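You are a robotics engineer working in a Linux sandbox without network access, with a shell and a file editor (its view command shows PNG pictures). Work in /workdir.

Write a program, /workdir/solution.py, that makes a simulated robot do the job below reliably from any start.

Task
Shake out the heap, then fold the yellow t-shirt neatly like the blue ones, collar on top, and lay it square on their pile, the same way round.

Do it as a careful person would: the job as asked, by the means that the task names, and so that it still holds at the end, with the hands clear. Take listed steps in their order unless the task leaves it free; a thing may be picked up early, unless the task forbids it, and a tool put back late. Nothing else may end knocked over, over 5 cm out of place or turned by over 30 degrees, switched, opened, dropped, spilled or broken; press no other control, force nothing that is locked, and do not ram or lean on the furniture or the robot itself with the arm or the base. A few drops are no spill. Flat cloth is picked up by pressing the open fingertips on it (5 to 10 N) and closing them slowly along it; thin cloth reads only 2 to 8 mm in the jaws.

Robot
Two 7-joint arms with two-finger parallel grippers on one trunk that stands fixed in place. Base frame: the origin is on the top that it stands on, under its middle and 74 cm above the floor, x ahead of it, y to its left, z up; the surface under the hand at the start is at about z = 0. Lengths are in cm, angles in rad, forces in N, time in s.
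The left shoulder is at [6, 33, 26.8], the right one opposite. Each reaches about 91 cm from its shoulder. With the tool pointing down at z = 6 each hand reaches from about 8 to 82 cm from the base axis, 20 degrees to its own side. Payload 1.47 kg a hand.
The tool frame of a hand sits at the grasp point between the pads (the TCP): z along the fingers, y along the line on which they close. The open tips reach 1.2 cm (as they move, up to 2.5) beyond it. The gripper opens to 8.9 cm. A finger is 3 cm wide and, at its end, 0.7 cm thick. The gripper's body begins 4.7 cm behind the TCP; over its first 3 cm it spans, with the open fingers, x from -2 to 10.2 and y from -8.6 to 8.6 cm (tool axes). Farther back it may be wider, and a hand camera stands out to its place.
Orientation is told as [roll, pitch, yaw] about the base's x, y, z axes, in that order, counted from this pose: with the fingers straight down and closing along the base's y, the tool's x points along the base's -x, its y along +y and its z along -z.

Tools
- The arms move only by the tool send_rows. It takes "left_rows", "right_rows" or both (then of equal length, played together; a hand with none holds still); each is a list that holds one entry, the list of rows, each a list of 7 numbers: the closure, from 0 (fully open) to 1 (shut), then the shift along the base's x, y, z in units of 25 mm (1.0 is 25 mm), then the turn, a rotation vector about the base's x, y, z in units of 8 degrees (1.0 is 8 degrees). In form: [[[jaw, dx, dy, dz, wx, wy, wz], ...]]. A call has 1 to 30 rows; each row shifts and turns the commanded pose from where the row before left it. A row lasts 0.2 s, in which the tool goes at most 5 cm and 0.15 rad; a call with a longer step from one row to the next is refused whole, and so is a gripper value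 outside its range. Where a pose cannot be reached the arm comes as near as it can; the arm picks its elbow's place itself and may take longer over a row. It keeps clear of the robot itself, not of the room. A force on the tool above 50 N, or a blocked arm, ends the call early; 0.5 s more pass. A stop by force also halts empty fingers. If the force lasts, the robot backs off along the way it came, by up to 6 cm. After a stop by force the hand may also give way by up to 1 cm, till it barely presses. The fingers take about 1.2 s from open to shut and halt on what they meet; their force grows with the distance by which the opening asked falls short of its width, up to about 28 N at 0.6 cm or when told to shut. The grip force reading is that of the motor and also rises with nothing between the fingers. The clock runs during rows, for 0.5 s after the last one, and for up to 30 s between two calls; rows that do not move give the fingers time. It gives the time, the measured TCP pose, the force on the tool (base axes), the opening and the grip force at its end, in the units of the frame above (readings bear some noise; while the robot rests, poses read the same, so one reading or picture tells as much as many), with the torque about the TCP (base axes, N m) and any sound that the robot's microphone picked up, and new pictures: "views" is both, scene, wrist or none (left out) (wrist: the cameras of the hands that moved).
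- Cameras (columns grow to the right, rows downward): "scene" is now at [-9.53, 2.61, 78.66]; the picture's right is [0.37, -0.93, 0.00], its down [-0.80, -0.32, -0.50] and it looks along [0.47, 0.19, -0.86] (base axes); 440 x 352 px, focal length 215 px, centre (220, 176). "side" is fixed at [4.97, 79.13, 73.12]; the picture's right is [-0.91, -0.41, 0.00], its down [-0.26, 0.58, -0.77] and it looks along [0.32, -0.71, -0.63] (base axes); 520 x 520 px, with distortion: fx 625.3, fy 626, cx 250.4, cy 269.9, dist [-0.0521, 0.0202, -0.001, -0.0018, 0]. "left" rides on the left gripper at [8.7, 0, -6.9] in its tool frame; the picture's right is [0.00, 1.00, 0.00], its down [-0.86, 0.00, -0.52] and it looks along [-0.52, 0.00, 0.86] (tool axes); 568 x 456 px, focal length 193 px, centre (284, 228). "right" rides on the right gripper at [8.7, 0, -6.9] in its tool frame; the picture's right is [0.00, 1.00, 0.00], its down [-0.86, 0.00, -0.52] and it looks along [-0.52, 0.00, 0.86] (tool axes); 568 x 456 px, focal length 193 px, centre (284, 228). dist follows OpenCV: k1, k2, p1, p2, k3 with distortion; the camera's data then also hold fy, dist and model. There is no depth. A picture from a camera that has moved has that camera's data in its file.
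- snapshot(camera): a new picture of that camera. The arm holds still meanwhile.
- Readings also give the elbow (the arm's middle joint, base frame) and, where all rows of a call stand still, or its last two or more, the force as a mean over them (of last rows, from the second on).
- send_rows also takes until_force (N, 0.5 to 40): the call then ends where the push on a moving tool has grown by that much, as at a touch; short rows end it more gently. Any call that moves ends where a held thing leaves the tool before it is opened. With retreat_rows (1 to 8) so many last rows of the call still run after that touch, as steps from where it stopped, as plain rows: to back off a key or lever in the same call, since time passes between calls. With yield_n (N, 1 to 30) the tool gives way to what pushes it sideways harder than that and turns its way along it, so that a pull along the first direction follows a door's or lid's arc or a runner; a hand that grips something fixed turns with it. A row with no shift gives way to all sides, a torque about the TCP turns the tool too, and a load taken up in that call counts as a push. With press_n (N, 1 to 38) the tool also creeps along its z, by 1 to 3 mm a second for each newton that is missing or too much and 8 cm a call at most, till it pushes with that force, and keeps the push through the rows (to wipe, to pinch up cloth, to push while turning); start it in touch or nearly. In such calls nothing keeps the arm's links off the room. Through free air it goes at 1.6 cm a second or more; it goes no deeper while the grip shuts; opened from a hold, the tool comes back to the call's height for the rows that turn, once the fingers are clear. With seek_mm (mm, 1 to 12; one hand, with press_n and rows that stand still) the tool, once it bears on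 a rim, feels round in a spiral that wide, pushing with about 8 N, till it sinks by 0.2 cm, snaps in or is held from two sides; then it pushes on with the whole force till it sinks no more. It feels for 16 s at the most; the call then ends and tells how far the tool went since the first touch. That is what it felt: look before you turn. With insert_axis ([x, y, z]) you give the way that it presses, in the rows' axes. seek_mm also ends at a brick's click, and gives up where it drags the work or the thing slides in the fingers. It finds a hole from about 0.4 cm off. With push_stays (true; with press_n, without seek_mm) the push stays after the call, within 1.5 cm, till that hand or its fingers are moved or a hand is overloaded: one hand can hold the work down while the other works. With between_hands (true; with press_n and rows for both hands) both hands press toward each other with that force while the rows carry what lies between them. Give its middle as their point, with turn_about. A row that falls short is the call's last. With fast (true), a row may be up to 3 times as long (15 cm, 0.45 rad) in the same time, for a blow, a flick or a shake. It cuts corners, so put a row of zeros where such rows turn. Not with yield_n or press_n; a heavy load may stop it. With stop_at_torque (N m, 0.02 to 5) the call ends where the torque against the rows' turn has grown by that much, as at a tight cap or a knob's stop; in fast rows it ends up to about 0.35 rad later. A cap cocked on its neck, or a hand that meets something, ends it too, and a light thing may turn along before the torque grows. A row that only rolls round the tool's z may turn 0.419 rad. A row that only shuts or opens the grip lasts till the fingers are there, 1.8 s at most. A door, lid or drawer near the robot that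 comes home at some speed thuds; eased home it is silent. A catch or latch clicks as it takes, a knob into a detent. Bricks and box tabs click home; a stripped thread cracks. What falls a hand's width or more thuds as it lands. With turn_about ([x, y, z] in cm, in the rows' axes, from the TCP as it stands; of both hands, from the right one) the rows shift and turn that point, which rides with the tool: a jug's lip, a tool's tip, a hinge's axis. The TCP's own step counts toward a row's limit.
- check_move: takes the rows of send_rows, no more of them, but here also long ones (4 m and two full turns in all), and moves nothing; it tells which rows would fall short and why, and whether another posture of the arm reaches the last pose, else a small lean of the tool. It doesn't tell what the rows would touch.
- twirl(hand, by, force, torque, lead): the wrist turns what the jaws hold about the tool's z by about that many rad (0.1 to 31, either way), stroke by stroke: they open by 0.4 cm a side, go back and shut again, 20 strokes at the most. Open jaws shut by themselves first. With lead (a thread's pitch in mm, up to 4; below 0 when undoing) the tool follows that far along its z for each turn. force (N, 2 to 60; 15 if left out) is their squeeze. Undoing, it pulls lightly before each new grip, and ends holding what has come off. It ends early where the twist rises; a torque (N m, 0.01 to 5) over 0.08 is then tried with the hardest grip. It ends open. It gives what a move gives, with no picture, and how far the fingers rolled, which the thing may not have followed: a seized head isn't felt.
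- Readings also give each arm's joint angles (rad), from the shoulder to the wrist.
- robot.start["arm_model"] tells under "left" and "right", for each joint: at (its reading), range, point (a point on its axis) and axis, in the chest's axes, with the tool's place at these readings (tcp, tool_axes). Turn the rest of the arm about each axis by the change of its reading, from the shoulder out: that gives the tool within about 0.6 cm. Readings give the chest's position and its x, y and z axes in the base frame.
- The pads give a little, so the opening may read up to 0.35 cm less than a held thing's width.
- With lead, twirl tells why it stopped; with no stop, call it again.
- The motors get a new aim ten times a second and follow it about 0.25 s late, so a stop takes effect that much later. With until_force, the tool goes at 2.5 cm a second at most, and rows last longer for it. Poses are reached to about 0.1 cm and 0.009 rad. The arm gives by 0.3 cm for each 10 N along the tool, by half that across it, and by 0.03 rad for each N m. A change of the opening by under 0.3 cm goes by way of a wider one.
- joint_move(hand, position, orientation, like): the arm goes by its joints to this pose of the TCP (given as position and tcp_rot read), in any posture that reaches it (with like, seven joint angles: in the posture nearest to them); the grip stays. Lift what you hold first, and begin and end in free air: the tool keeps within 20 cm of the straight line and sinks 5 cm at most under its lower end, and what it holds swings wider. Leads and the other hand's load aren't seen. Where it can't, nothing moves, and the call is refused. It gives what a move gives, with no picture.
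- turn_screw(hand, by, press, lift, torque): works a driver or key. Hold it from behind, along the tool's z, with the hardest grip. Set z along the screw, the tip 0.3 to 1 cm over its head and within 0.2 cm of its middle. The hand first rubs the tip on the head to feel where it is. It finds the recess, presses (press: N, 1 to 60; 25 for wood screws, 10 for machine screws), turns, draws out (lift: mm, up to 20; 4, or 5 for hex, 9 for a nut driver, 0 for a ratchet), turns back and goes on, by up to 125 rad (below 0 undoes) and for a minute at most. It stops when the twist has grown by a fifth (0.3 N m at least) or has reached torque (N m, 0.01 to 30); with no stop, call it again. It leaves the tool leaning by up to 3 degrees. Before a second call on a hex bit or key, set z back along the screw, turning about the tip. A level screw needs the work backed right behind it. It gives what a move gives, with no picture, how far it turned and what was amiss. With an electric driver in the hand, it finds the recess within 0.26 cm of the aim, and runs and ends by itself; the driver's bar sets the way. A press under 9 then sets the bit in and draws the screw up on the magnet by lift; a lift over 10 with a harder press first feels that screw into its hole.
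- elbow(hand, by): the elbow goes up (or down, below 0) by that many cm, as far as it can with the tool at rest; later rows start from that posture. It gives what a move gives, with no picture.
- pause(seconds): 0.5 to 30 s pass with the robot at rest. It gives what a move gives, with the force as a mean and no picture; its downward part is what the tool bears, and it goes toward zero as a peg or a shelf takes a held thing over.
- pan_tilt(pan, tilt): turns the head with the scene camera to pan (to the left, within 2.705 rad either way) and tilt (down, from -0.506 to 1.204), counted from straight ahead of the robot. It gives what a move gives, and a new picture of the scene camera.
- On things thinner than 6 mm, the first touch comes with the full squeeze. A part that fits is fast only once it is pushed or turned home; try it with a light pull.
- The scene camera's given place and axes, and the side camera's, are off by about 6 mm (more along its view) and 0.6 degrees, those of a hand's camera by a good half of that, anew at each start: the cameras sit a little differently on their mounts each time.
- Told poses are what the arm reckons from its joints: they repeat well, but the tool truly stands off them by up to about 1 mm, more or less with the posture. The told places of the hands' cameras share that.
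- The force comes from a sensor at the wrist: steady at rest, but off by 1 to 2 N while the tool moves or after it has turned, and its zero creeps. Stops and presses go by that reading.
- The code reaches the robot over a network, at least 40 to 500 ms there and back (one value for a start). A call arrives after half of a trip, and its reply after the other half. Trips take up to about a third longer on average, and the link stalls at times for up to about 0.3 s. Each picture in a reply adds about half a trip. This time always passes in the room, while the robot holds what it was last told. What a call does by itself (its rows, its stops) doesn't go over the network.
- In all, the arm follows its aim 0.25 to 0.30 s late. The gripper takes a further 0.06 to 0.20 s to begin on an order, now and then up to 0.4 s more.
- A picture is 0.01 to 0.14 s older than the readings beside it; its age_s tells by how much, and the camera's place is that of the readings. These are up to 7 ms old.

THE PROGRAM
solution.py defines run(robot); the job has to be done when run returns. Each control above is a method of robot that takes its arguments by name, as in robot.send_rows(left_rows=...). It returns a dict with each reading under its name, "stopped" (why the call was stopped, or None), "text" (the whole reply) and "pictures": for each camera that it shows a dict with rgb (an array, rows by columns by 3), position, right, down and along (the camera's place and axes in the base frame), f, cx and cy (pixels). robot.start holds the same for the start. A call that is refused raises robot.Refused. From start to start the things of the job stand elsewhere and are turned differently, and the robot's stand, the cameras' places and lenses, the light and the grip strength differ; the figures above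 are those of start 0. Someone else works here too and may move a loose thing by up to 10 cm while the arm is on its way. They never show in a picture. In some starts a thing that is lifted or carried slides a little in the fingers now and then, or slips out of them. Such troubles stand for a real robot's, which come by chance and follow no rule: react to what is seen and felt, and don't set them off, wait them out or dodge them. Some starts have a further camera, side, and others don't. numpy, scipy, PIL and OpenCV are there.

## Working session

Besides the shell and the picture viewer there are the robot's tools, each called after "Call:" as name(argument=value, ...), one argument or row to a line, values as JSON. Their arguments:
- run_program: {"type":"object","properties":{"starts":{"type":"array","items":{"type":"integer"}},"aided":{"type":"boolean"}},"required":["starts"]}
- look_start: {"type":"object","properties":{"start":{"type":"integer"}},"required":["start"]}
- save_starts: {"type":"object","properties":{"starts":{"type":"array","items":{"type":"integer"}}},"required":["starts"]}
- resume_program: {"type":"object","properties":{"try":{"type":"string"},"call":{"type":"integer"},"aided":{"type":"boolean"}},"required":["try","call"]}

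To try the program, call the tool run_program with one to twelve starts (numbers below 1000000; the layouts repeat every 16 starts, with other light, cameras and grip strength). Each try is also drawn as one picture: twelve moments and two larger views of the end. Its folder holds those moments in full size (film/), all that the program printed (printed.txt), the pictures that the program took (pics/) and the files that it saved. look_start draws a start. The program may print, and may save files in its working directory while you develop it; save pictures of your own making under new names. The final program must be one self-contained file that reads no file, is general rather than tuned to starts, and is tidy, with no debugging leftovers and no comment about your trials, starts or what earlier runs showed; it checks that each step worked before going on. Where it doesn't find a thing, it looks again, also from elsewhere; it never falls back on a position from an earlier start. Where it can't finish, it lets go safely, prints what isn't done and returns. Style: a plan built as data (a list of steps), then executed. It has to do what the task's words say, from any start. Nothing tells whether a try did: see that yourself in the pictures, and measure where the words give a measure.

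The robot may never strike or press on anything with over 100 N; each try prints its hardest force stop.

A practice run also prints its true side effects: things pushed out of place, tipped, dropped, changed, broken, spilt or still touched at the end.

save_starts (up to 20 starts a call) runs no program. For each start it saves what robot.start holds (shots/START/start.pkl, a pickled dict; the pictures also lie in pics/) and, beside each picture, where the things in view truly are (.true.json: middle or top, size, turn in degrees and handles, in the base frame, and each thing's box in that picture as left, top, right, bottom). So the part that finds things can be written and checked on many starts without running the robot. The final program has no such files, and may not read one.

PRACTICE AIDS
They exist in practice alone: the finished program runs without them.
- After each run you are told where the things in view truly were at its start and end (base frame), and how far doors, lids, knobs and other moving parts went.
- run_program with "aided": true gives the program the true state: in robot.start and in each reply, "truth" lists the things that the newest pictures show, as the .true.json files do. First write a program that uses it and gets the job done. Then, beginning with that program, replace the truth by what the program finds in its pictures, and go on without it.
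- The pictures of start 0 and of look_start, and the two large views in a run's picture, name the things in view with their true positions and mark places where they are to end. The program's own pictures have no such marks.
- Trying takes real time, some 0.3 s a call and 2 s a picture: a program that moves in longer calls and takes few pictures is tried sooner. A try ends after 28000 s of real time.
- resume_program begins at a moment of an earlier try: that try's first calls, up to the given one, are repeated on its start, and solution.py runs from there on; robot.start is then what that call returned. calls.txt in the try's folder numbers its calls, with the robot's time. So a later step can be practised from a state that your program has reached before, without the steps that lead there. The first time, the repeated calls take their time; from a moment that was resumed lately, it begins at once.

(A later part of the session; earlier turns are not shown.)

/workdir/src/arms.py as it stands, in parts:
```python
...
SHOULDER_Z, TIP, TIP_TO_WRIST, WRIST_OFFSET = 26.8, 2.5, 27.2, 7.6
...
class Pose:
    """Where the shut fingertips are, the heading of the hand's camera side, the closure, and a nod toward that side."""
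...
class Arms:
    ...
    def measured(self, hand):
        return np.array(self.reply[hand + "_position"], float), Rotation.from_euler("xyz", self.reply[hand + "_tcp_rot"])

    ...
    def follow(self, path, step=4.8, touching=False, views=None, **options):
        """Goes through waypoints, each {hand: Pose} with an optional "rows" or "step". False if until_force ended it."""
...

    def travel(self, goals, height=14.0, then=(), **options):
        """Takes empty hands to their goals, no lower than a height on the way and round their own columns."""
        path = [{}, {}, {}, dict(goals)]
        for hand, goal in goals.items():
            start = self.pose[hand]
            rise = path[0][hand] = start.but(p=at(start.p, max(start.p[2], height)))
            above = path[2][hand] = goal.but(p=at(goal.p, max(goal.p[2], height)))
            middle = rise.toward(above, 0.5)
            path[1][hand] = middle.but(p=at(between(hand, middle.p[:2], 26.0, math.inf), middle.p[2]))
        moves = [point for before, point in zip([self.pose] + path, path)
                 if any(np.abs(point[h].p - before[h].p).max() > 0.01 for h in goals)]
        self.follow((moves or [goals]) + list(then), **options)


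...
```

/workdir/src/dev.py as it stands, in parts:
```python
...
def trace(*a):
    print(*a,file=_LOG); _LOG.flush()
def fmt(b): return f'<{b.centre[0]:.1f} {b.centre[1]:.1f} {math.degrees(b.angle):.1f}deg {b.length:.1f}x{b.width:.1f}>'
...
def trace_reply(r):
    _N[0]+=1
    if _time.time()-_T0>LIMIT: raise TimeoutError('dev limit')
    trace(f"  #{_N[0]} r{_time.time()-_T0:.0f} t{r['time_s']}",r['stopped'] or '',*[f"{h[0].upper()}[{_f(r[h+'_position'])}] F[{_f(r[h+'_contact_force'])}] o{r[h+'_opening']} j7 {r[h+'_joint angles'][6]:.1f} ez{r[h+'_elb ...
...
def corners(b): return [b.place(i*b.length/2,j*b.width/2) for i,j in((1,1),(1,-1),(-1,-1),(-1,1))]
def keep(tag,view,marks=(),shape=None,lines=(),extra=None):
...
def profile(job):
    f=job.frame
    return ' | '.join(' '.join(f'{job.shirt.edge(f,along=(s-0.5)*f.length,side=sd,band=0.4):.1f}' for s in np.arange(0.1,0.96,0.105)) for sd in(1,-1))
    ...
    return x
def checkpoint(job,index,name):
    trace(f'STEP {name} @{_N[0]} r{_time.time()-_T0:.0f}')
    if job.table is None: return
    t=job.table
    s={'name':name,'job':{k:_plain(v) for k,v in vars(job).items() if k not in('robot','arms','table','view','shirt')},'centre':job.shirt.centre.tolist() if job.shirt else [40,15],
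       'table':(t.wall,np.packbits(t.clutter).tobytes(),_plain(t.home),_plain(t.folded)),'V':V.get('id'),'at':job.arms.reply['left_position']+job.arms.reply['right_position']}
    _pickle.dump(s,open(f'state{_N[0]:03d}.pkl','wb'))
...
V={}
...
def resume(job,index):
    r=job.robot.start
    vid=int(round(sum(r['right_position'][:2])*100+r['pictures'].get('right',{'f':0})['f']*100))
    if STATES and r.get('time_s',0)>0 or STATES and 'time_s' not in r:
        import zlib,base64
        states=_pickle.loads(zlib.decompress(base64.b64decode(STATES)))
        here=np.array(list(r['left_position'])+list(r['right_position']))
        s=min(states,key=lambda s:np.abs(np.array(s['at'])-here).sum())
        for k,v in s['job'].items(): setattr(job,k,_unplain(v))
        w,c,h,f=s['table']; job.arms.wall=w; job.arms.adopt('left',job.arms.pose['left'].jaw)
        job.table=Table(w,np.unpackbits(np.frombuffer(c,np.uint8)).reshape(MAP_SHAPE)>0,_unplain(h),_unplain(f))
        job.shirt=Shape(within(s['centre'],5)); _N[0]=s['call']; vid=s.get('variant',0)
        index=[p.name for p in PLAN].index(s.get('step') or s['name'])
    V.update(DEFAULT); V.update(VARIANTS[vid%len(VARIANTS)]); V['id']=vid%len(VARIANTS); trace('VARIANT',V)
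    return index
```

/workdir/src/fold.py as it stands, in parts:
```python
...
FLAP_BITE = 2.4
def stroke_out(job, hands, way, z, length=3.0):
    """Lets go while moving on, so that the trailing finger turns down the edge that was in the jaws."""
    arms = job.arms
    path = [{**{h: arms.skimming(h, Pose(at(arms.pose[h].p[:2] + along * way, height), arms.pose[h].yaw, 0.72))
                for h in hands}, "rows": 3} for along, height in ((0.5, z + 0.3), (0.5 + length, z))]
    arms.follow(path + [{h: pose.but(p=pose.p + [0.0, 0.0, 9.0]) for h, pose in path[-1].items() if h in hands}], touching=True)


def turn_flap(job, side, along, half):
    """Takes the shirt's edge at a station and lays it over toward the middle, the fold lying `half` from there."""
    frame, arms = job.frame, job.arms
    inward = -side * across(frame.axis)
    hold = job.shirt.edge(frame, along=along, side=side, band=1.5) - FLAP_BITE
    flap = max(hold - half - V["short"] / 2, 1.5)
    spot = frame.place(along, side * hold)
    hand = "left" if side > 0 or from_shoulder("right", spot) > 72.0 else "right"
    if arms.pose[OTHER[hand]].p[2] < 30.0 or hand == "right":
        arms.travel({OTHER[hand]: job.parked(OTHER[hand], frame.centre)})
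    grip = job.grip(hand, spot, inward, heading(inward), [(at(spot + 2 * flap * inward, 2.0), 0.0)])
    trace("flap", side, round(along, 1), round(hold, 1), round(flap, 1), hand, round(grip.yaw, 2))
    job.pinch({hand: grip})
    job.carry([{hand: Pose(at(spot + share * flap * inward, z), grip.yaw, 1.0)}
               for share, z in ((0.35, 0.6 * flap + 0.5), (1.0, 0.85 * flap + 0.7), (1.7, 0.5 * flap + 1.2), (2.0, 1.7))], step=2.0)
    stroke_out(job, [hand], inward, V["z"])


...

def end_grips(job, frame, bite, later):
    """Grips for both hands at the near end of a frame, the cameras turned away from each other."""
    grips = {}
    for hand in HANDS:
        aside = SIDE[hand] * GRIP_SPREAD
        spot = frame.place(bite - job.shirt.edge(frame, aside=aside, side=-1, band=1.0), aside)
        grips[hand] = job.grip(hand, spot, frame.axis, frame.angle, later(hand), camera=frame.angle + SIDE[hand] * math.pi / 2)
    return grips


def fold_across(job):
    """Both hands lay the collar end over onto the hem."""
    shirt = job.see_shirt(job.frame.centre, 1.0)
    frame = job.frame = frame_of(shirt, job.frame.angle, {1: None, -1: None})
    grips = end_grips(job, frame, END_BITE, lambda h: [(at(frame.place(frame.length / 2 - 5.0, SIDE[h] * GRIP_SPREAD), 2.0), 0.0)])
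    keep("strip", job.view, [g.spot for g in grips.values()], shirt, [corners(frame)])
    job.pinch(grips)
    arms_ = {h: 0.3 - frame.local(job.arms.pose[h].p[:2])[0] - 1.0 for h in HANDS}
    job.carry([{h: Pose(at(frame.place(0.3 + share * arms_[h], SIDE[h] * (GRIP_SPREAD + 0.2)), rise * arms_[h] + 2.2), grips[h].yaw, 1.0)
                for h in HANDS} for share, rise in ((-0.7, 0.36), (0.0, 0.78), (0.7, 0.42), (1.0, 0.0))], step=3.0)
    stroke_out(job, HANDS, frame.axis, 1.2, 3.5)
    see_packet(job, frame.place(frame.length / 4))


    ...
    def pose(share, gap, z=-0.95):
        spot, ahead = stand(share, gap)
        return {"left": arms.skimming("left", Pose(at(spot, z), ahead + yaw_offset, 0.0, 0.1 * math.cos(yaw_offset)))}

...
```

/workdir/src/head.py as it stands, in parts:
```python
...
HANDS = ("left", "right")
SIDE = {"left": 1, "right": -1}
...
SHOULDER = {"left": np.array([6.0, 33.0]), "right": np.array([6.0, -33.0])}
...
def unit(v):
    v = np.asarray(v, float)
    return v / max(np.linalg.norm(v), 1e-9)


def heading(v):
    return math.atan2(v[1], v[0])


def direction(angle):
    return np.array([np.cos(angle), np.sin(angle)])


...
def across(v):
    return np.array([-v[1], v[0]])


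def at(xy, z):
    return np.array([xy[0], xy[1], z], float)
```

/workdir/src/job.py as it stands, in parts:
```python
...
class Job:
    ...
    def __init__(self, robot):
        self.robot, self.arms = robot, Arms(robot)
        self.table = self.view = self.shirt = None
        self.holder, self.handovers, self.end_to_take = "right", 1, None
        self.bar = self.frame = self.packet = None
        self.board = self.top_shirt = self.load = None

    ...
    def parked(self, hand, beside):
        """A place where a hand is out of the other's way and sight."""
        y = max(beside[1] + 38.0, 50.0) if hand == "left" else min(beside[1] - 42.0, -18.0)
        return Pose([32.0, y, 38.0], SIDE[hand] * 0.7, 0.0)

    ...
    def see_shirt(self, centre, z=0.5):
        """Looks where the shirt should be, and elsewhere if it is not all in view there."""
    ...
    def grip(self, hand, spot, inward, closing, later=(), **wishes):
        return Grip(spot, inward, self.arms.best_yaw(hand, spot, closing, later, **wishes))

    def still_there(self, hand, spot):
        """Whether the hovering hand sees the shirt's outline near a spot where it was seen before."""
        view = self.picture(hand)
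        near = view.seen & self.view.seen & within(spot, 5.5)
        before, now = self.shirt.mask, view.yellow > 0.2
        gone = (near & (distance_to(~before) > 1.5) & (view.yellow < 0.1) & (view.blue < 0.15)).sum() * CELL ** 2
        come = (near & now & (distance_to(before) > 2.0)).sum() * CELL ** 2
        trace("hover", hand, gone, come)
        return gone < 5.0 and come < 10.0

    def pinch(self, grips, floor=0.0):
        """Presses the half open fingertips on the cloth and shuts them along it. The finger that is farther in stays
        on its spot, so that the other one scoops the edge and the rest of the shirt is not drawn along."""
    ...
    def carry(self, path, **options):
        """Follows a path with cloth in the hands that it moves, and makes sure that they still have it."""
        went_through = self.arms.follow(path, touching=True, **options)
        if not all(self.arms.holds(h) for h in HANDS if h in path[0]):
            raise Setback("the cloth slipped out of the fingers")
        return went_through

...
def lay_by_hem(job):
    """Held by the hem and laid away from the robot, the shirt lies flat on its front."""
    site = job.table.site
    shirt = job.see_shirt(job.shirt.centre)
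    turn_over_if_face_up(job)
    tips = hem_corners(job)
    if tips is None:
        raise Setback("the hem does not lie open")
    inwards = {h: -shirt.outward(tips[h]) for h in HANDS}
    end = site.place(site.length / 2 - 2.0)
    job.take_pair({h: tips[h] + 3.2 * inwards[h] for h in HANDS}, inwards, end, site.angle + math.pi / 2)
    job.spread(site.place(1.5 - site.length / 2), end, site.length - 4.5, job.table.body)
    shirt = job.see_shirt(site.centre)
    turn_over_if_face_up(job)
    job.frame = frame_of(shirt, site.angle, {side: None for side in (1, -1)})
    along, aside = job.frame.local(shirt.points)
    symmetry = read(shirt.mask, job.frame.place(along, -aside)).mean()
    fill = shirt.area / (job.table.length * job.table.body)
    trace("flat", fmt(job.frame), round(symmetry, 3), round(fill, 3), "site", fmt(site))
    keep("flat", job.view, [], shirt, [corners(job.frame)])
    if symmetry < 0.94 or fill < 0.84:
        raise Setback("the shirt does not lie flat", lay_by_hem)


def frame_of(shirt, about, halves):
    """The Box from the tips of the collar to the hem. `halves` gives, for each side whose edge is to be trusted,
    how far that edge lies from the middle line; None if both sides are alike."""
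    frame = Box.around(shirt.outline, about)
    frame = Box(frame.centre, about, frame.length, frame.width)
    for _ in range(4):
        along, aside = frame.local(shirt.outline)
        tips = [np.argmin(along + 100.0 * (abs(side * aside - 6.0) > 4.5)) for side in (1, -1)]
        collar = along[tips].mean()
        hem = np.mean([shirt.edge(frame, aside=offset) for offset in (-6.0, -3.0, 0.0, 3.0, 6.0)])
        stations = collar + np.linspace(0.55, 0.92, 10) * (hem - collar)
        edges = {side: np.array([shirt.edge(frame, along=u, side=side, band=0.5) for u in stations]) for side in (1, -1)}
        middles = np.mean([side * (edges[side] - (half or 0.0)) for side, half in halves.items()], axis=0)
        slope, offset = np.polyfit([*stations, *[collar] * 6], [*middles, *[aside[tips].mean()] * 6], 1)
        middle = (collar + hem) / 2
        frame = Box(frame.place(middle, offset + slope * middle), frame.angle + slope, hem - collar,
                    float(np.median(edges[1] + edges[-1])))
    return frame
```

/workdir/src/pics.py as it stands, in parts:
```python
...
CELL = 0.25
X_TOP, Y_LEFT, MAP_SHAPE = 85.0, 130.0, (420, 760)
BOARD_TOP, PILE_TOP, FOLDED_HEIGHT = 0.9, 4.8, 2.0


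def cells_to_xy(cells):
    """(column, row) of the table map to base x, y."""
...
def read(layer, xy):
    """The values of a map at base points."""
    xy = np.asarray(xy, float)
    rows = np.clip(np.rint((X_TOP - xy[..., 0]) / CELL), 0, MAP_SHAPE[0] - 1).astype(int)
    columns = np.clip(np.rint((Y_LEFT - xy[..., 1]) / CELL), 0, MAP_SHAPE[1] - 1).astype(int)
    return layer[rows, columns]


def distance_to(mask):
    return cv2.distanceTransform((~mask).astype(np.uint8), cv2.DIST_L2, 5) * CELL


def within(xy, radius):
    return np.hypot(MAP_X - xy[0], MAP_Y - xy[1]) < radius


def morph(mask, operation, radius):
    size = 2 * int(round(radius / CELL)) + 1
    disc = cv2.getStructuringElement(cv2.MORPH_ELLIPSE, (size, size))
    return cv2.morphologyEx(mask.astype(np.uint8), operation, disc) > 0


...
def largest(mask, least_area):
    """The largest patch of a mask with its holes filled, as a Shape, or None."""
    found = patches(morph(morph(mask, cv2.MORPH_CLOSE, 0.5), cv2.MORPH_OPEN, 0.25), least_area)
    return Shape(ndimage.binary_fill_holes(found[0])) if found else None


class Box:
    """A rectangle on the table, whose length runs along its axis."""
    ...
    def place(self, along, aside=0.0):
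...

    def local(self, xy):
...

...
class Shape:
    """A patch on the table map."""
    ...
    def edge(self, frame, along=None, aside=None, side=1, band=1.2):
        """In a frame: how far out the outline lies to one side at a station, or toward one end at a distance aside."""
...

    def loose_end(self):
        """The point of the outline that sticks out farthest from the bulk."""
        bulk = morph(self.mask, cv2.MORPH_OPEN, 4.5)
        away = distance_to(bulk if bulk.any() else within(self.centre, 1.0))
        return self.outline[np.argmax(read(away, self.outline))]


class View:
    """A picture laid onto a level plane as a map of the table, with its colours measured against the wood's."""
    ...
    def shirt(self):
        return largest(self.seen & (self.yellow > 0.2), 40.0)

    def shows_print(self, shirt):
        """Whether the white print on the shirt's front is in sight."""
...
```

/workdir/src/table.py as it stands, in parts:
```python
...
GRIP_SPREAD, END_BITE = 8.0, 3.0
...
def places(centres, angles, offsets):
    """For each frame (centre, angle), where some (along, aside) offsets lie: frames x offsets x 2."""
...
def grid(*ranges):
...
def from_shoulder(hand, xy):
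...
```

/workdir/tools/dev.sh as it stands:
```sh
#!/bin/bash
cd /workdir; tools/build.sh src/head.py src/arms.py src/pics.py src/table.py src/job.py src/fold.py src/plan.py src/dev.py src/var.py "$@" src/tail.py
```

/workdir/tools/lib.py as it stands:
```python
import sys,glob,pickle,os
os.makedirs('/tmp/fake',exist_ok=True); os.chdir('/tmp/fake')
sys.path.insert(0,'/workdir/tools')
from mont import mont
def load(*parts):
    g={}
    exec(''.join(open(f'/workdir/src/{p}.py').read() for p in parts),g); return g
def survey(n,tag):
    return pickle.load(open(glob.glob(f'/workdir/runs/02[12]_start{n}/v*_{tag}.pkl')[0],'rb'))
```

```bash
cd /workdir && cp -r src old/src_023 && python3 - <<'EOF'
def edit(p,*pairs):
    s=open(p).read()
    for a,b in pairs:
        assert s.count(a)==1,(p,a,s.count(a))
        s=s.replace(a,b)
    open(p,'w').write(s)

edit('src/arms.py',
('''        self.follow((moves or [goals]) + list(then), **options)
''','''        self.follow(moves or [goals])
        for hand in goals:
            self.raise_elbow(hand)

    def raise_elbow(self, hand):
        """An elbow that has swung aside comes back up, where the joints have room either way."""
        shoulder, (place, turn) = at(SHOULDER[hand], SHOULDER_Z), self.measured(hand)
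        arm = unit(place + turn.apply([0.0, 0.0, TIP_TO_WRIST - TIP]) - shoulder)
        elbow, up = (unit(np.cross(arm, v)) for v in (self.reply[hand + "_elbow"] - shoulder, [0.0, 0.0, 1.0]))
        if elbow @ up < math.cos(0.6):
            self.reply = self.robot.elbow(hand=hand, by=20.0)
            trace_reply(self.reply); trace("elbow", hand, round(math.acos(elbow @ up), 2))
'''),
('def travel(self, goals, height=14.0, then=(), **options):','def travel(self, goals, height=14.0):'))

edit('src/pics.py',
('''        return largest(self.seen & (self.yellow > 0.2), 40.0)
''','''        washed_out = (self.rgb[..., 0] > 243) & (self.red < -0.09) & (self.blue < 0.3) & (self.yellow > 0.05)
        return largest(self.seen & ((self.yellow > 0.2) | washed_out), 40.0)
'''),
('''    def loose_end(self):''','''    def follow(self, frame, later):
        """Where a frame that is fixed to this shape has gone in a later sight of it, whose outline is partly the same."""
        off = distance_to(later.mask & ~morph(later.mask, cv2.MORPH_ERODE, CELL))
        offsets = np.stack(frame.local(self.outline[::6]), -1)
        for span, tolerance in ((12.0, 1.6), (1.5, 0.8), (0.4, 0.6)):
            dx, dy, turn = grid(*[np.linspace(-span, span, 17)] * 2, np.linspace(-span, span, 13) / 35)
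            centres, angles = frame.centre + np.stack([dx, dy], -1), frame.angle + turn
            misses = np.minimum(read(off, places(centres, angles, offsets)) / tolerance, 1.0).mean(1)
            best = np.argmin(misses + 0.004 * np.hypot(dx, dy) + 0.1 * abs(turn))
            frame = Box(centres[best], angles[best], frame.length, frame.width)
        return frame

    def loose_end(self):'''))

edit('src/job.py',
('''        near = view.seen & self.view.seen & within(spot, 5.5)
        before, now = self.shirt.mask, view.yellow > 0.2
        gone = (near & (distance_to(~before) > 1.5) & (view.yellow < 0.1) & (view.blue < 0.15)).sum() * CELL ** 2
        come = (near & now & (distance_to(before) > 2.0)).sum() * CELL ** 2
        trace("hover", hand, gone, come)
        return gone < 5.0 and come < 10.0
''','''        near = view.seen & self.view.seen & within(spot, 5.5)
        cloth = near & self.shirt.mask & (distance_to(self.view.yellow < 0.2) > 1.5)
        if not cloth.any():
            return True
        alike = view.yellow > np.median(view.yellow[cloth]) - 0.15
        gone, come = ((part.sum() * CELL ** 2) for part in (cloth & ~alike, near & alike & (distance_to(self.shirt.mask) > 2.0)))
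        trace("hover", hand, gone, come)
        return gone < 6.0 and come < 10.0
'''),
('''        self.bar = self.frame = self.packet = None
''','''        self.bar = self.frame = self.framed = self.packet = None
'''),
('''    job.frame = frame_of(shirt, site.angle, {side: None for side in (1, -1)})
''','''    job.frame, job.framed = frame_of(shirt, site.angle), shirt
'''),
('''def frame_of(shirt, about, halves):
    """The Box from the tips of the collar to the hem. `halves` gives, for each side whose edge is to be trusted,
    how far that edge lies from the middle line; None if both sides are alike."""
''','''def frame_of(shirt, about):
    """The Box of the flat shirt's body, from the tips of the collar to the hem."""
'''),
('''        middles = np.mean([side * (edges[side] - (half or 0.0)) for side, half in halves.items()], axis=0)
''','''        middles = (edges[1] - edges[-1]) / 2
'''))

s=open('src/fold.py').read()
a=s.index('def turn_flap'); b=s.index('def end_grips')
s=s[:a]+'''def see_frame(job):
    """Looks at the shirt, and keeps the frame of its body on it."""
    shirt = job.see_shirt(job.frame.centre)
    job.frame, job.framed = job.framed.follow(job.frame, shirt), shirt


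def turn_flaps(job, side, flaps):
    """Takes the shirt's edge at places (along, out) and lays it over toward the middle, the fold lying `half` from there."""
    frame, arms = job.frame, job.arms
    inward = -side * across(frame.axis)
    for hand in HANDS:
        if hand not in flaps:
            arms.travel({hand: job.parked(hand, frame.centre)})
    grips, paths = {}, {}
    for hand, (along, out, half, pull) in flaps.items():
        spot, flap = frame.place(along, side * out), max(out - half - V["short"] / 2, 2.0)
        grips[hand] = job.grip(hand, spot, inward, heading(inward), [(at(spot + 2 * flap * inward, 2.0), 0.0)])
        trace("flap", side, round(along, 1), round(out, 1), round(flap, 1), hand, round(grips[hand].yaw, 2))
        paths[hand] = [Pose(at(spot + share * (flap * inward + pull / 2 * frame.axis), z), grips[hand].yaw, 1.0)
                       for share, z in ((0.35, 0.6 * flap + 0.5), (1.0, 0.85 * flap + 0.7), (1.7, 0.5 * flap + 1.2), (2.0, 1.7))]
    job.pinch(grips)
    job.carry([{h: path[i] for h, path in paths.items()} for i in range(4)], step=2.0)
    stroke_out(job, list(flaps), inward, V["z"], V["stroke"])
    see_frame(job)
    trace("side", side, fmt(job.frame), profile(job))
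    frame = job.frame
    keep("side", job.view, [], job.shirt, [corners(Box(frame.centre, frame.angle, frame.length, job.table.folded.width))])


def sleeve_flap(job, side):
    along = (V["sleeve"] - 0.5) * job.frame.length
    return along, job.shirt.edge(job.frame, along=along, side=side, band=1.5) - FLAP_BITE, job.table.folded.width / 2 - 0.3, 0.0


def hem_flap(job, side):
    frame = job.frame
    along, aside = frame.local(job.shirt.outline)
    corner = np.argmax(along + 1.5 * side * aside)
    return along[corner] - V["hem_in"], side * aside[corner] - FLAP_BITE, V["hem_half"], frame.length / 2 - along[corner] + V["pull"]


def fold_side(job, side):
    """Folds one side onto the back: the sleeve, then the hem."""
    see_frame(job)
    near, far = HANDS[::side]
    if V["pair"] and from_shoulder(far, job.frame.place(22.0, side * 15.0)) < 80.0:
        return turn_flaps(job, side, {near: sleeve_flap(job, side), far: hem_flap(job, side)})
    for find in (sleeve_flap, hem_flap):
        flap = find(job, side)
        spot = job.frame.place(flap[0], side * flap[1])
        turn_flaps(job, side, {"left" if side > 0 or from_shoulder("right", spot) > 72.0 else "right": flap})


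def fold_right_side(job):
    fold_side(job, -1)


def fold_left_side(job):
    fold_side(job, 1)


'''+s[b:]
open('src/fold.py','w').write(s)
edit('src/fold.py',
('''    shirt = job.see_shirt(job.frame.centre, 1.0)
    frame = job.frame = frame_of(shirt, job.frame.angle, {1: None, -1: None})
''','''    see_frame(job)
    shirt, frame = job.shirt, job.frame
'''),
('''    arms_ = {h: 0.3 - frame.local(job.arms.pose[h].p[:2])[0] - 1.0 for h in HANDS}
    job.carry([{h: Pose(at(frame.place(0.3 + share * arms_[h], SIDE[h] * (GRIP_SPREAD + 0.2)), rise * arms_[h] + 2.2), grips[h].yaw, 1.0)
''','''    fold = V["over"] / 2 + 0.3
    radii = {h: fold - frame.local(job.arms.pose[h].p[:2])[0] - 1.0 for h in HANDS}
    job.carry([{h: Pose(at(frame.place(fold + share * radii[h], SIDE[h] * (GRIP_SPREAD + 0.2)), rise * radii[h] + 2.2), grips[h].yaw, 1.0)
'''))

edit('src/dev.py',
("for k,v in vars(job).items() if k not in('robot','arms','table','view','shirt')}","for k,v in vars(job).items() if k not in('robot','arms','table','view','shirt','framed')}"),
("job.shirt=Shape(within(s['centre'],5)); _N[0]=s['call']; vid=s.get('variant',0)","""job.shirt=Shape(within(s['centre'],5)); _N[0]=s['call']; vid=s.get('variant',0)
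        if job.frame is not None: job.framed=job.see_shirt(job.frame.centre)"""),
("def checkpoint(job,index,name):\n","def checkpoint(job,index,name):\n    if name==V.get('stop'): raise TimeoutError('dev stop')\n"),
("trace('VARIANT',V)","trace('VARIANT',V,_time.strftime('%H:%M:%S'))"))
open('src/var.py','w').write('''DEFAULT={'short':1.0,'z':1.6,'stroke':3.0,'sleeve':0.25,'hem_in':2.0,'hem_half':8.5,'pull':0.0,'pair':False,'over':1.5}
VARIANTS=[{}]
''')
open('tools/states.py','w').write('''"""states.py RUN:START:CALL:VARIANT[:STEP] ... -> src/states.py (dev only)"""
import sys,pickle,zlib,base64
L=[]
for a in sys.argv[1:]:
    run,start,call,var,*step=a.split(':')
    s=pickle.load(open(f'/workdir/runs/{run}_start{start}/state{int(call):03d}.pkl','rb')); s['call']=int(call); s['variant']=int(var)
    if step: s['step']=step[0]
    L.append(s)
open('/workdir/src/states.py','w').write('STATES=%r\\n'%base64.b64encode(zlib.compress(pickle.dumps(L))).decode())
''')
EOF
grep -n "def places" -B1 -A5 src/table.py | head -3; sed -i 's/^DEFAULT/LIMIT=20\nDEFAULT/' src/var.py; python3 tools/states.py 023:1:14:0 023:5:14:0 && tools/dev.sh src/states.py
```

```text
7-
8:def places(centres, angles, offsets):
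9-    """For each frame (centre, angle), where some (along, aside) offsets lie: frames x offsets x 2."""
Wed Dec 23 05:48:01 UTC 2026
```

Call:
resume_program(
  try="runs/023_start1",
  call=14,
)

```text
start 1: the program ran to its end; ended at 41 s after 1 calls; force stops 0; side effects: wt tee is still touched; picture: runs/024_start1/film.png
truly, at the start (base frame, cm): yellow t-shirt middle [31.2, 6.6, 3.5], its own corners (two of the hem, then the upper outer ends) [[28.0, 10.3, 0.1], [32.1, 6.9, 0.1], [29.9, -5.0, 0.1], [27.9, 3.2, 0.1]], the middle of its top edge [29.5, 3.2, 5.8], 16% lying open; red link lead middle [39.8, -22.0, 0.3]; red barrel plug middle [42.0, -29.3, 0.6], turned -176.0 degrees; blue link lead middle [29.8, -20.0, 0.2]; red barrel plug middle [37.6, -29.3, 0.6], turned -3.0 degrees; blue barrel plug middle [32.0, -29.3, 0.6], turned 180.0 degrees; blue barrel plug middle [27.6, -29.3, 0.6], turned 0.0 degrees; white link lead middle [19.8, -22.5, 0.3]; white barrel plug middle [22.0, -29.3, 0.6], turned -175.0 degrees; white barrel plug middle [17.6, -29.3, 0.6], turned -4.0 degrees
truly, at the end (base frame, cm): yellow t-shirt middle [35.8, 13.0, 33.9], its own corners (two of the hem, then the upper outer ends) [[32.0, 11.9, 10.6], [35.2, 17.3, 26.9], [31.2, 13.7, 58.5], [39.5, 13.6, 12.3]], the middle of its top edge [34.7, 19.1, 37.9], 8% lying open; folded blue t-shirt middle [12.1, 61.7, 4.0], turned -111.0 degrees; folded blue t-shirt middle [13.1, 62.0, 1.9], turned -114.0 degrees
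```

Call:
resume_program(
  try="runs/023_start5",
  call=14,
)

```text
start 5: the program ran to its end; ended at 46 s after 1 calls; force stops 0; side effects: wt tee is still touched; picture: runs/025_start5/film.png
truly, at the start (base frame, cm): yellow t-shirt middle [30.1, 0.9, 3.5], its own corners (two of the hem, then the upper outer ends) [[27.7, 5.1, 0.1], [31.1, 1.0, 0.1], [26.6, -10.3, 0.1], [26.3, -1.9, 0.1]], the middle of its top edge [27.8, -2.2, 5.8], 16% lying open; red link lead middle [39.8, -27.0, 0.3]; blue link lead middle [29.8, -25.0, 0.2]; red barrel plug middle [42.0, -34.3, 0.6], turned -176.0 degrees; red barrel plug middle [37.6, -34.3, 0.6], turned -3.0 degrees; blue barrel plug middle [32.0, -34.3, 0.6], turned 180.0 degrees; blue barrel plug middle [27.6, -34.3, 0.6], turned 0.0 degrees; white link lead middle [19.8, -27.5, 0.3]; white barrel plug middle [22.0, -34.3, 0.6], turned -175.0 degrees
truly, at the end (base frame, cm): yellow t-shirt middle [36.3, 7.3, 32.9], its own corners (two of the hem, then the upper outer ends) [[31.5, 7.6, 9.5], [35.9, 10.0, 25.8], [31.9, 8.8, 57.6], [40.4, 7.4, 11.5]], the middle of its top edge [35.3, 13.3, 37.1], 9% lying open
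```

```bash
cd /workdir; ls -d runs/02[4-9]*; head -3 runs/02[45]_*/log.txt | cut -c1-250
```

```text
runs/024_start1
runs/025_start5
==> runs/024_start1/log.txt <==
VARIANT {'short': 1.0, 'z': 1.6, 'stroke': 3.0, 'sleeve': 0.25, 'hem_in': 2.0, 'hem_half': 8.5, 'pull': 0.0, 'pair': False, 'over': 1.5, 'id': 0} 05:50:08
STEP shake it out @14 r80
FAIL TimeoutError('dev limit') 10.0), yaw, 1.0)}])

==> runs/025_start5/log.txt <==
VARIANT {'short': 1.0, 'z': 1.6, 'stroke': 3.0, 'sleeve': 0.25, 'hem_in': 2.0, 'hem_half': 8.5, 'pull': 0.0, 'pair': False, 'over': 1.5, 'id': 0} 05:52:45
STEP shake it out @14 r84
FAIL TimeoutError('dev limit') 10.0), yaw, 1.0)}])
```

```bash
cd /workdir && cat > /tmp/t.py <<'EOF'
import sys; sys.path.insert(0,'/workdir/tools')
from lib import *
import numpy as np, math
g=load('head','arms','pics','table','job','dev'); globals().update({k:v for k,v in g.items() if not k.startswith('__') and k not in('load',)})
for s in (1,5,8):
    f=glob.glob(f'/workdir/runs/023_start{s}/v*_flat.pkl')[0]
    p,T=pickle.load(open(f,'rb')); v=View(p); sh=v.shirt(); fr=frame_of(sh,0.0)
    print(fmt(fr),[round(fr.length/2-sh.edge(fr,aside=a,side=-1,band=0.2),1) for a in np.arange(-17,17.1,1.0)])
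EOF
python3 /tmp/t.py | sed 's/np.float64//g; s/[()]//g'
```

```text
<42.6 12.2 1.7deg 47.5x34.3> [4.9, 4.4, 4.2, 3.7, 3.2, 2.5, 2.3, 1.8, 1.6, 1.1, 0.7, 0.2, -0.3, 0.2, 0.8, 1.1, 1.3, 1.4, 1.4, 1.4, 1.2, 1.0, 0.5, 0.3, 0.8, 1.6, 2.1, 2.7, 3.2, 3.7, 4.3, 5.0, 5.6, 6.1, 6.1]
<41.0 9.0 -2.6deg 47.1x33.9> [5.0, 4.5, 4.2, 3.9, 3.3, 2.8, 2.5, 2.2, 1.9, 1.3, 0.8, 0.0, 0.2, 0.7, 1.4, 1.6, 1.8, 1.7, 1.7, 1.6, 1.1, 0.6, 0.0, 0.2, 1.2, 1.9, 2.4, 3.0, 3.5, 4.0, 4.4, 4.6, 5.1, 5.5, 6.2]
<45.4 31.7 -7.9deg 48.1x34.9> [4.7, 4.6, 4.2, 3.8, 3.2, 2.8, 2.4, 2.0, 1.6, 1.2, 0.6, -0.1, 0.1, 0.7, 1.1, 1.2, 1.5, 1.4, 1.5, 1.3, 1.2, 0.8, 0.2, 0.3, 1.1, 1.5, 1.9, 2.5, 2.9, 3.5, 4.1, 4.5, 5.1, 5.7, 6.4]
```

```bash
cd /workdir && python3 - <<'EOF'
s=open('src/pics.py').read()
s=s.replace('''    def loose_end(self):''','''    def collar(self, size):
        """Where the outline fits a collar between two sloping shoulders: a Box whose axis points into the shirt, and
        the misfit in cm. `size` is the width of the shirt's body."""
        outside = distance_to(self.mask) - distance_to(~self.mask)
        half = size * np.array(NECKLINE)
        offsets = np.concatenate([half, half[1:] * [1, -1]])
        points = self.outline[::2]
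        chords = np.roll(points, 10, axis=0) - np.roll(points, -10, axis=0)
        index, turn = grid(np.arange(len(points)), np.linspace(-0.2, 0.2, 9))
        angles = np.arctan2(chords[index, 0], -chords[index, 1]) + turn
        centres = points[index] - half[0, 0] * direction(angles).T
        gaps = read(outside, places(centres, angles, offsets))
        weights = np.where(abs(offsets[:, 1]) < 0.22 * size, 1.0, 0.3)
        misfits = abs(gaps - np.median(gaps, axis=1, keepdims=True)) @ weights / weights.sum()
        best = np.argmin(misfits)
        return Box(centres[best], angles[best], 0.0, size), misfits[best]

    def loose_end(self):''')
s=s.replace('''BOARD_TOP, PILE_TOP, FOLDED_HEIGHT = 0.9, 4.8, 2.0
''','''BOARD_TOP, PILE_TOP, FOLDED_HEIGHT = 0.9, 4.8, 2.0
NECKLINE = [(0.043, 0.0), (0.04, 0.04), (0.033, 0.08), (0.018, 0.12), (0.0, 0.153), (0.018, 0.18), (0.038, 0.21),
            (0.062, 0.26), (0.08, 0.3), (0.1, 0.35), (0.12, 0.4)]
''')
open('src/pics.py','w').write(s)
EOF
cat > /tmp/t.py <<'EOF'
import sys; sys.path.insert(0,'/workdir/tools')
from lib import *
import numpy as np, math
g=load('head','arms','pics','table','job','dev'); globals().update({k:v for k,v in g.items() if not k.startswith('__') and k not in('load',)})
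out=[]
for f in sorted(glob.glob('/workdir/runs/023_start*/v*_diag.pkl')+glob.glob('/workdir/runs/023_start*/v*_flat.pkl')+glob.glob('/workdir/runs/023_start*/v*_open.pkl')+glob.glob('/workdir/runs/00[78]_start*/v*_diag.pkl')):
    p,T=pickle.load(open(f,'rb')); v=View(p); sh=v.shirt()
    t=[t for t in T if t['name']=='yellow t-shirt'][0]
    b,m=sh.collar(34.7)
    out.append((m,f[14:-4].replace('_start','/'),np.linalg.norm(b.place(1.5)-t['neck'][:2]),v.shows_print(sh)))
for o in sorted(out): print(f'{o[0]:.2f} {o[1]} e{o[2]:.1f} {"P" if o[3] else ""}',end=' | ')
EOF
python3 /tmp/t.py
```

```text
0.34 023/0/v016_diag e6.0  | 0.41 023/0/v008_diag e25.0  | 0.42 023/5/v007_open e17.5  | 0.43 007/15/v04_diag e30.4  | 0.45 023/7/v008_flat e30.6  | 0.47 023/15/v008_diag e24.2  | 0.47 023/1/v007_open e18.6  | 0.47 023/2/v005_diag e18.6  | 0.47 023/9/v019_open e28.8  | 0.48 023/9/v005_diag e33.4 P | 0.48 007/0/v04_diag e10.7  | 0.48 023/12/v005_diag e21.9 P | 0.48 023/3/v008_diag e21.8  | 0.48 023/15/v016_diag e20.9 P | 0.49 023/2/v018_diag e36.2  | 0.49 023/13/v008_flat e31.4  | 0.49 023/12/v007_open e16.5  | 0.49 023/15/v013_diag e20.2 P | 0.49 023/3/v013_diag e15.6 P | 0.49 023/5/v005_diag e34.5 P | 0.49 023/9/v020_flat e33.1  | 0.50 023/8/v005_diag e22.8  | 0.50 023/13/v007_open e17.7  | 0.50 007/9/v04_diag e18.0  | 0.50 023/8/v006_flat e31.0  | 0.51 023/15/v010_open e24.2  | 0.51 023/9/v021_flat e26.6  | 0.51 023/7/v007_open e18.2  | 0.51 023/12/v008_flat e30.2  | 0.52 023/3/v019_diag e15.8 P | 0.52 023/9/v010_open e17.0  | 0.52 023/11/v008_flat e28.9  | 0.52 023/13/v005_diag e33.0 P | 0.52 023/15/v018_open e22.7  | 0.52 023/1/v005_diag e34.1 P | 0.52 023/7/v005_diag e34.2 P | 0.53 023/5/v008_flat e30.8  | 0.53 023/15/v005_diag e24.0 P | 0.53 007/8/v04_diag e8.9  | 0.53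 023/1/v008_flat e31.1  | 0.54 023/3/v015_open e20.1  | 0.54 023/0/v011_diag e33.5  | 0.55 007/1/v04_diag e30.5  | 0.55 023/11/v005_diag e18.9 P | 0.56 023/9/v008_diag e22.0  | 0.56 023/3/v021_open e33.1  | 0.57 023/2/v020_open e21.2  | 0.57 023/11/v007_open e9.9  | 0.57 008/12/v03_diag e28.1  | 0.58 023/0/v005_diag e24.0 P | 0.58 023/3/v010_open e18.9 P | 0.58 023/0/v018_open e16.4 P | 0.59 023/2/v007_open e21.9 P | 0.59 023/9/v013_diag e10.6  | 0.60 023/9/v017_diag e26.3  | 0.61 023/3/v005_diag e25.2 P | 0.63 023/2/v015_diag e24.5 P | 0.63 008/8/v03_diag e29.0  | 0.65 008/7/v03_diag e30.7  | 0.65 023/0/v013_open e15.2 P | 0.67 007/12/v04_diag e3.8  | 0.69 007/7/v04_diag e11.6  | 0.70 008/3/v03_diag e25.9  | 0.77 008/15/v03_diag e6.0  | 0.86 007/5/v04_diag e5.0  | 0.87 007/13/v04_diag e6.8  | 1.03 007/3/v04_diag e4.5  | 1.13 007/2/v04_diag e14.9  | 
```

```bash
cd /workdir && sed -i 's/np.arctan2(chords\[index, 0\], -chords\[index, 1\])/np.arctan2(-chords[index, 0], chords[index, 1])/' src/pics.py && python3 /tmp/t.py
```

```text
0.12 008/12/v03_diag e1.2  | 0.14 023/3/v008_diag e0.6  | 0.15 023/5/v008_flat e1.5  | 0.16 023/8/v005_diag e0.5  | 0.16 023/11/v008_flat e0.3  | 0.16 023/7/v008_flat e0.6  | 0.17 023/12/v008_flat e0.3  | 0.18 008/8/v03_diag e0.6  | 0.18 023/1/v008_flat e0.6  | 0.18 023/15/v005_diag e0.9 P | 0.18 023/12/v005_diag e1.4 P | 0.19 023/9/v008_diag e0.4  | 0.20 007/9/v04_diag e0.8  | 0.20 023/13/v008_flat e0.9  | 0.20 023/9/v005_diag e0.3 P | 0.20 023/5/v005_diag e0.5 P | 0.21 008/3/v03_diag e0.2  | 0.21 023/2/v015_diag e0.3 P | 0.21 023/8/v006_flat e0.3  | 0.22 023/15/v013_diag e0.6 P | 0.22 023/2/v018_diag e0.5  | 0.23 008/7/v03_diag e0.5  | 0.24 023/0/v005_diag e0.2 P | 0.24 023/1/v005_diag e1.1 P | 0.24 023/3/v019_diag e0.5 P | 0.24 023/3/v013_diag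 e0.2 P | 0.25 023/3/v005_diag e0.5 P | 0.25 023/11/v005_diag e0.9 P | 0.26 023/2/v005_diag e0.9  | 0.26 023/13/v005_diag e0.7 P | 0.28 023/15/v008_diag e0.8  | 0.28 007/1/v04_diag e0.6  | 0.29 023/0/v008_diag e0.5  | 0.29 023/7/v005_diag e0.6 P | 0.30 007/15/v04_diag e0.6  | 0.32 023/0/v011_diag e0.3  | 0.36 023/3/v021_open e0.7  | 0.36 023/9/v020_flat e0.6  | 0.38 023/0/v018_open e1.0 P | 0.40 023/3/v015_open e0.2  | 0.40 023/9/v021_flat e0.4  | 0.41 007/3/v04_diag e12.2  | 0.42 023/9/v013_diag e6.9  | 0.42 007/0/v04_diag e25.6  | 0.42 007/7/v04_diag e2.7  | 0.43 007/12/v04_diag e11.8  | 0.43 023/0/v013_open e28.1 P | 0.44 007/8/v04_diag e24.6  | 0.44 023/15/v016_diag e32.7 P | 0.45 008/15/v03_diag e13.5  | 0.47 023/12/v007_open e8.2  | 0.48 023/3/v010_open e31.8 P | 0.48 023/5/v007_open e6.1  | 0.48 023/9/v019_open e38.5  | 0.49 007/5/v04_diag e3.8  | 0.50 023/9/v017_diag e8.8  | 0.52 023/13/v007_open e19.8  | 0.52 023/15/v018_open e33.2  | 0.52 007/13/v04_diag e11.0  | 0.53 023/7/v007_open e15.3  | 0.54 023/11/v007_open e6.4  | 0.54 023/15/v010_open e12.9  | 0.54 023/2/v007_open e9.0 P | 0.56 023/2/v020_open e26.1  | 0.57 023/9/v010_open e11.3  | 0.57 023/1/v007_open e26.1  | 0.59 023/0/v016_diag e19.0  | 0.67 007/2/v04_diag e9.0  | 
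```

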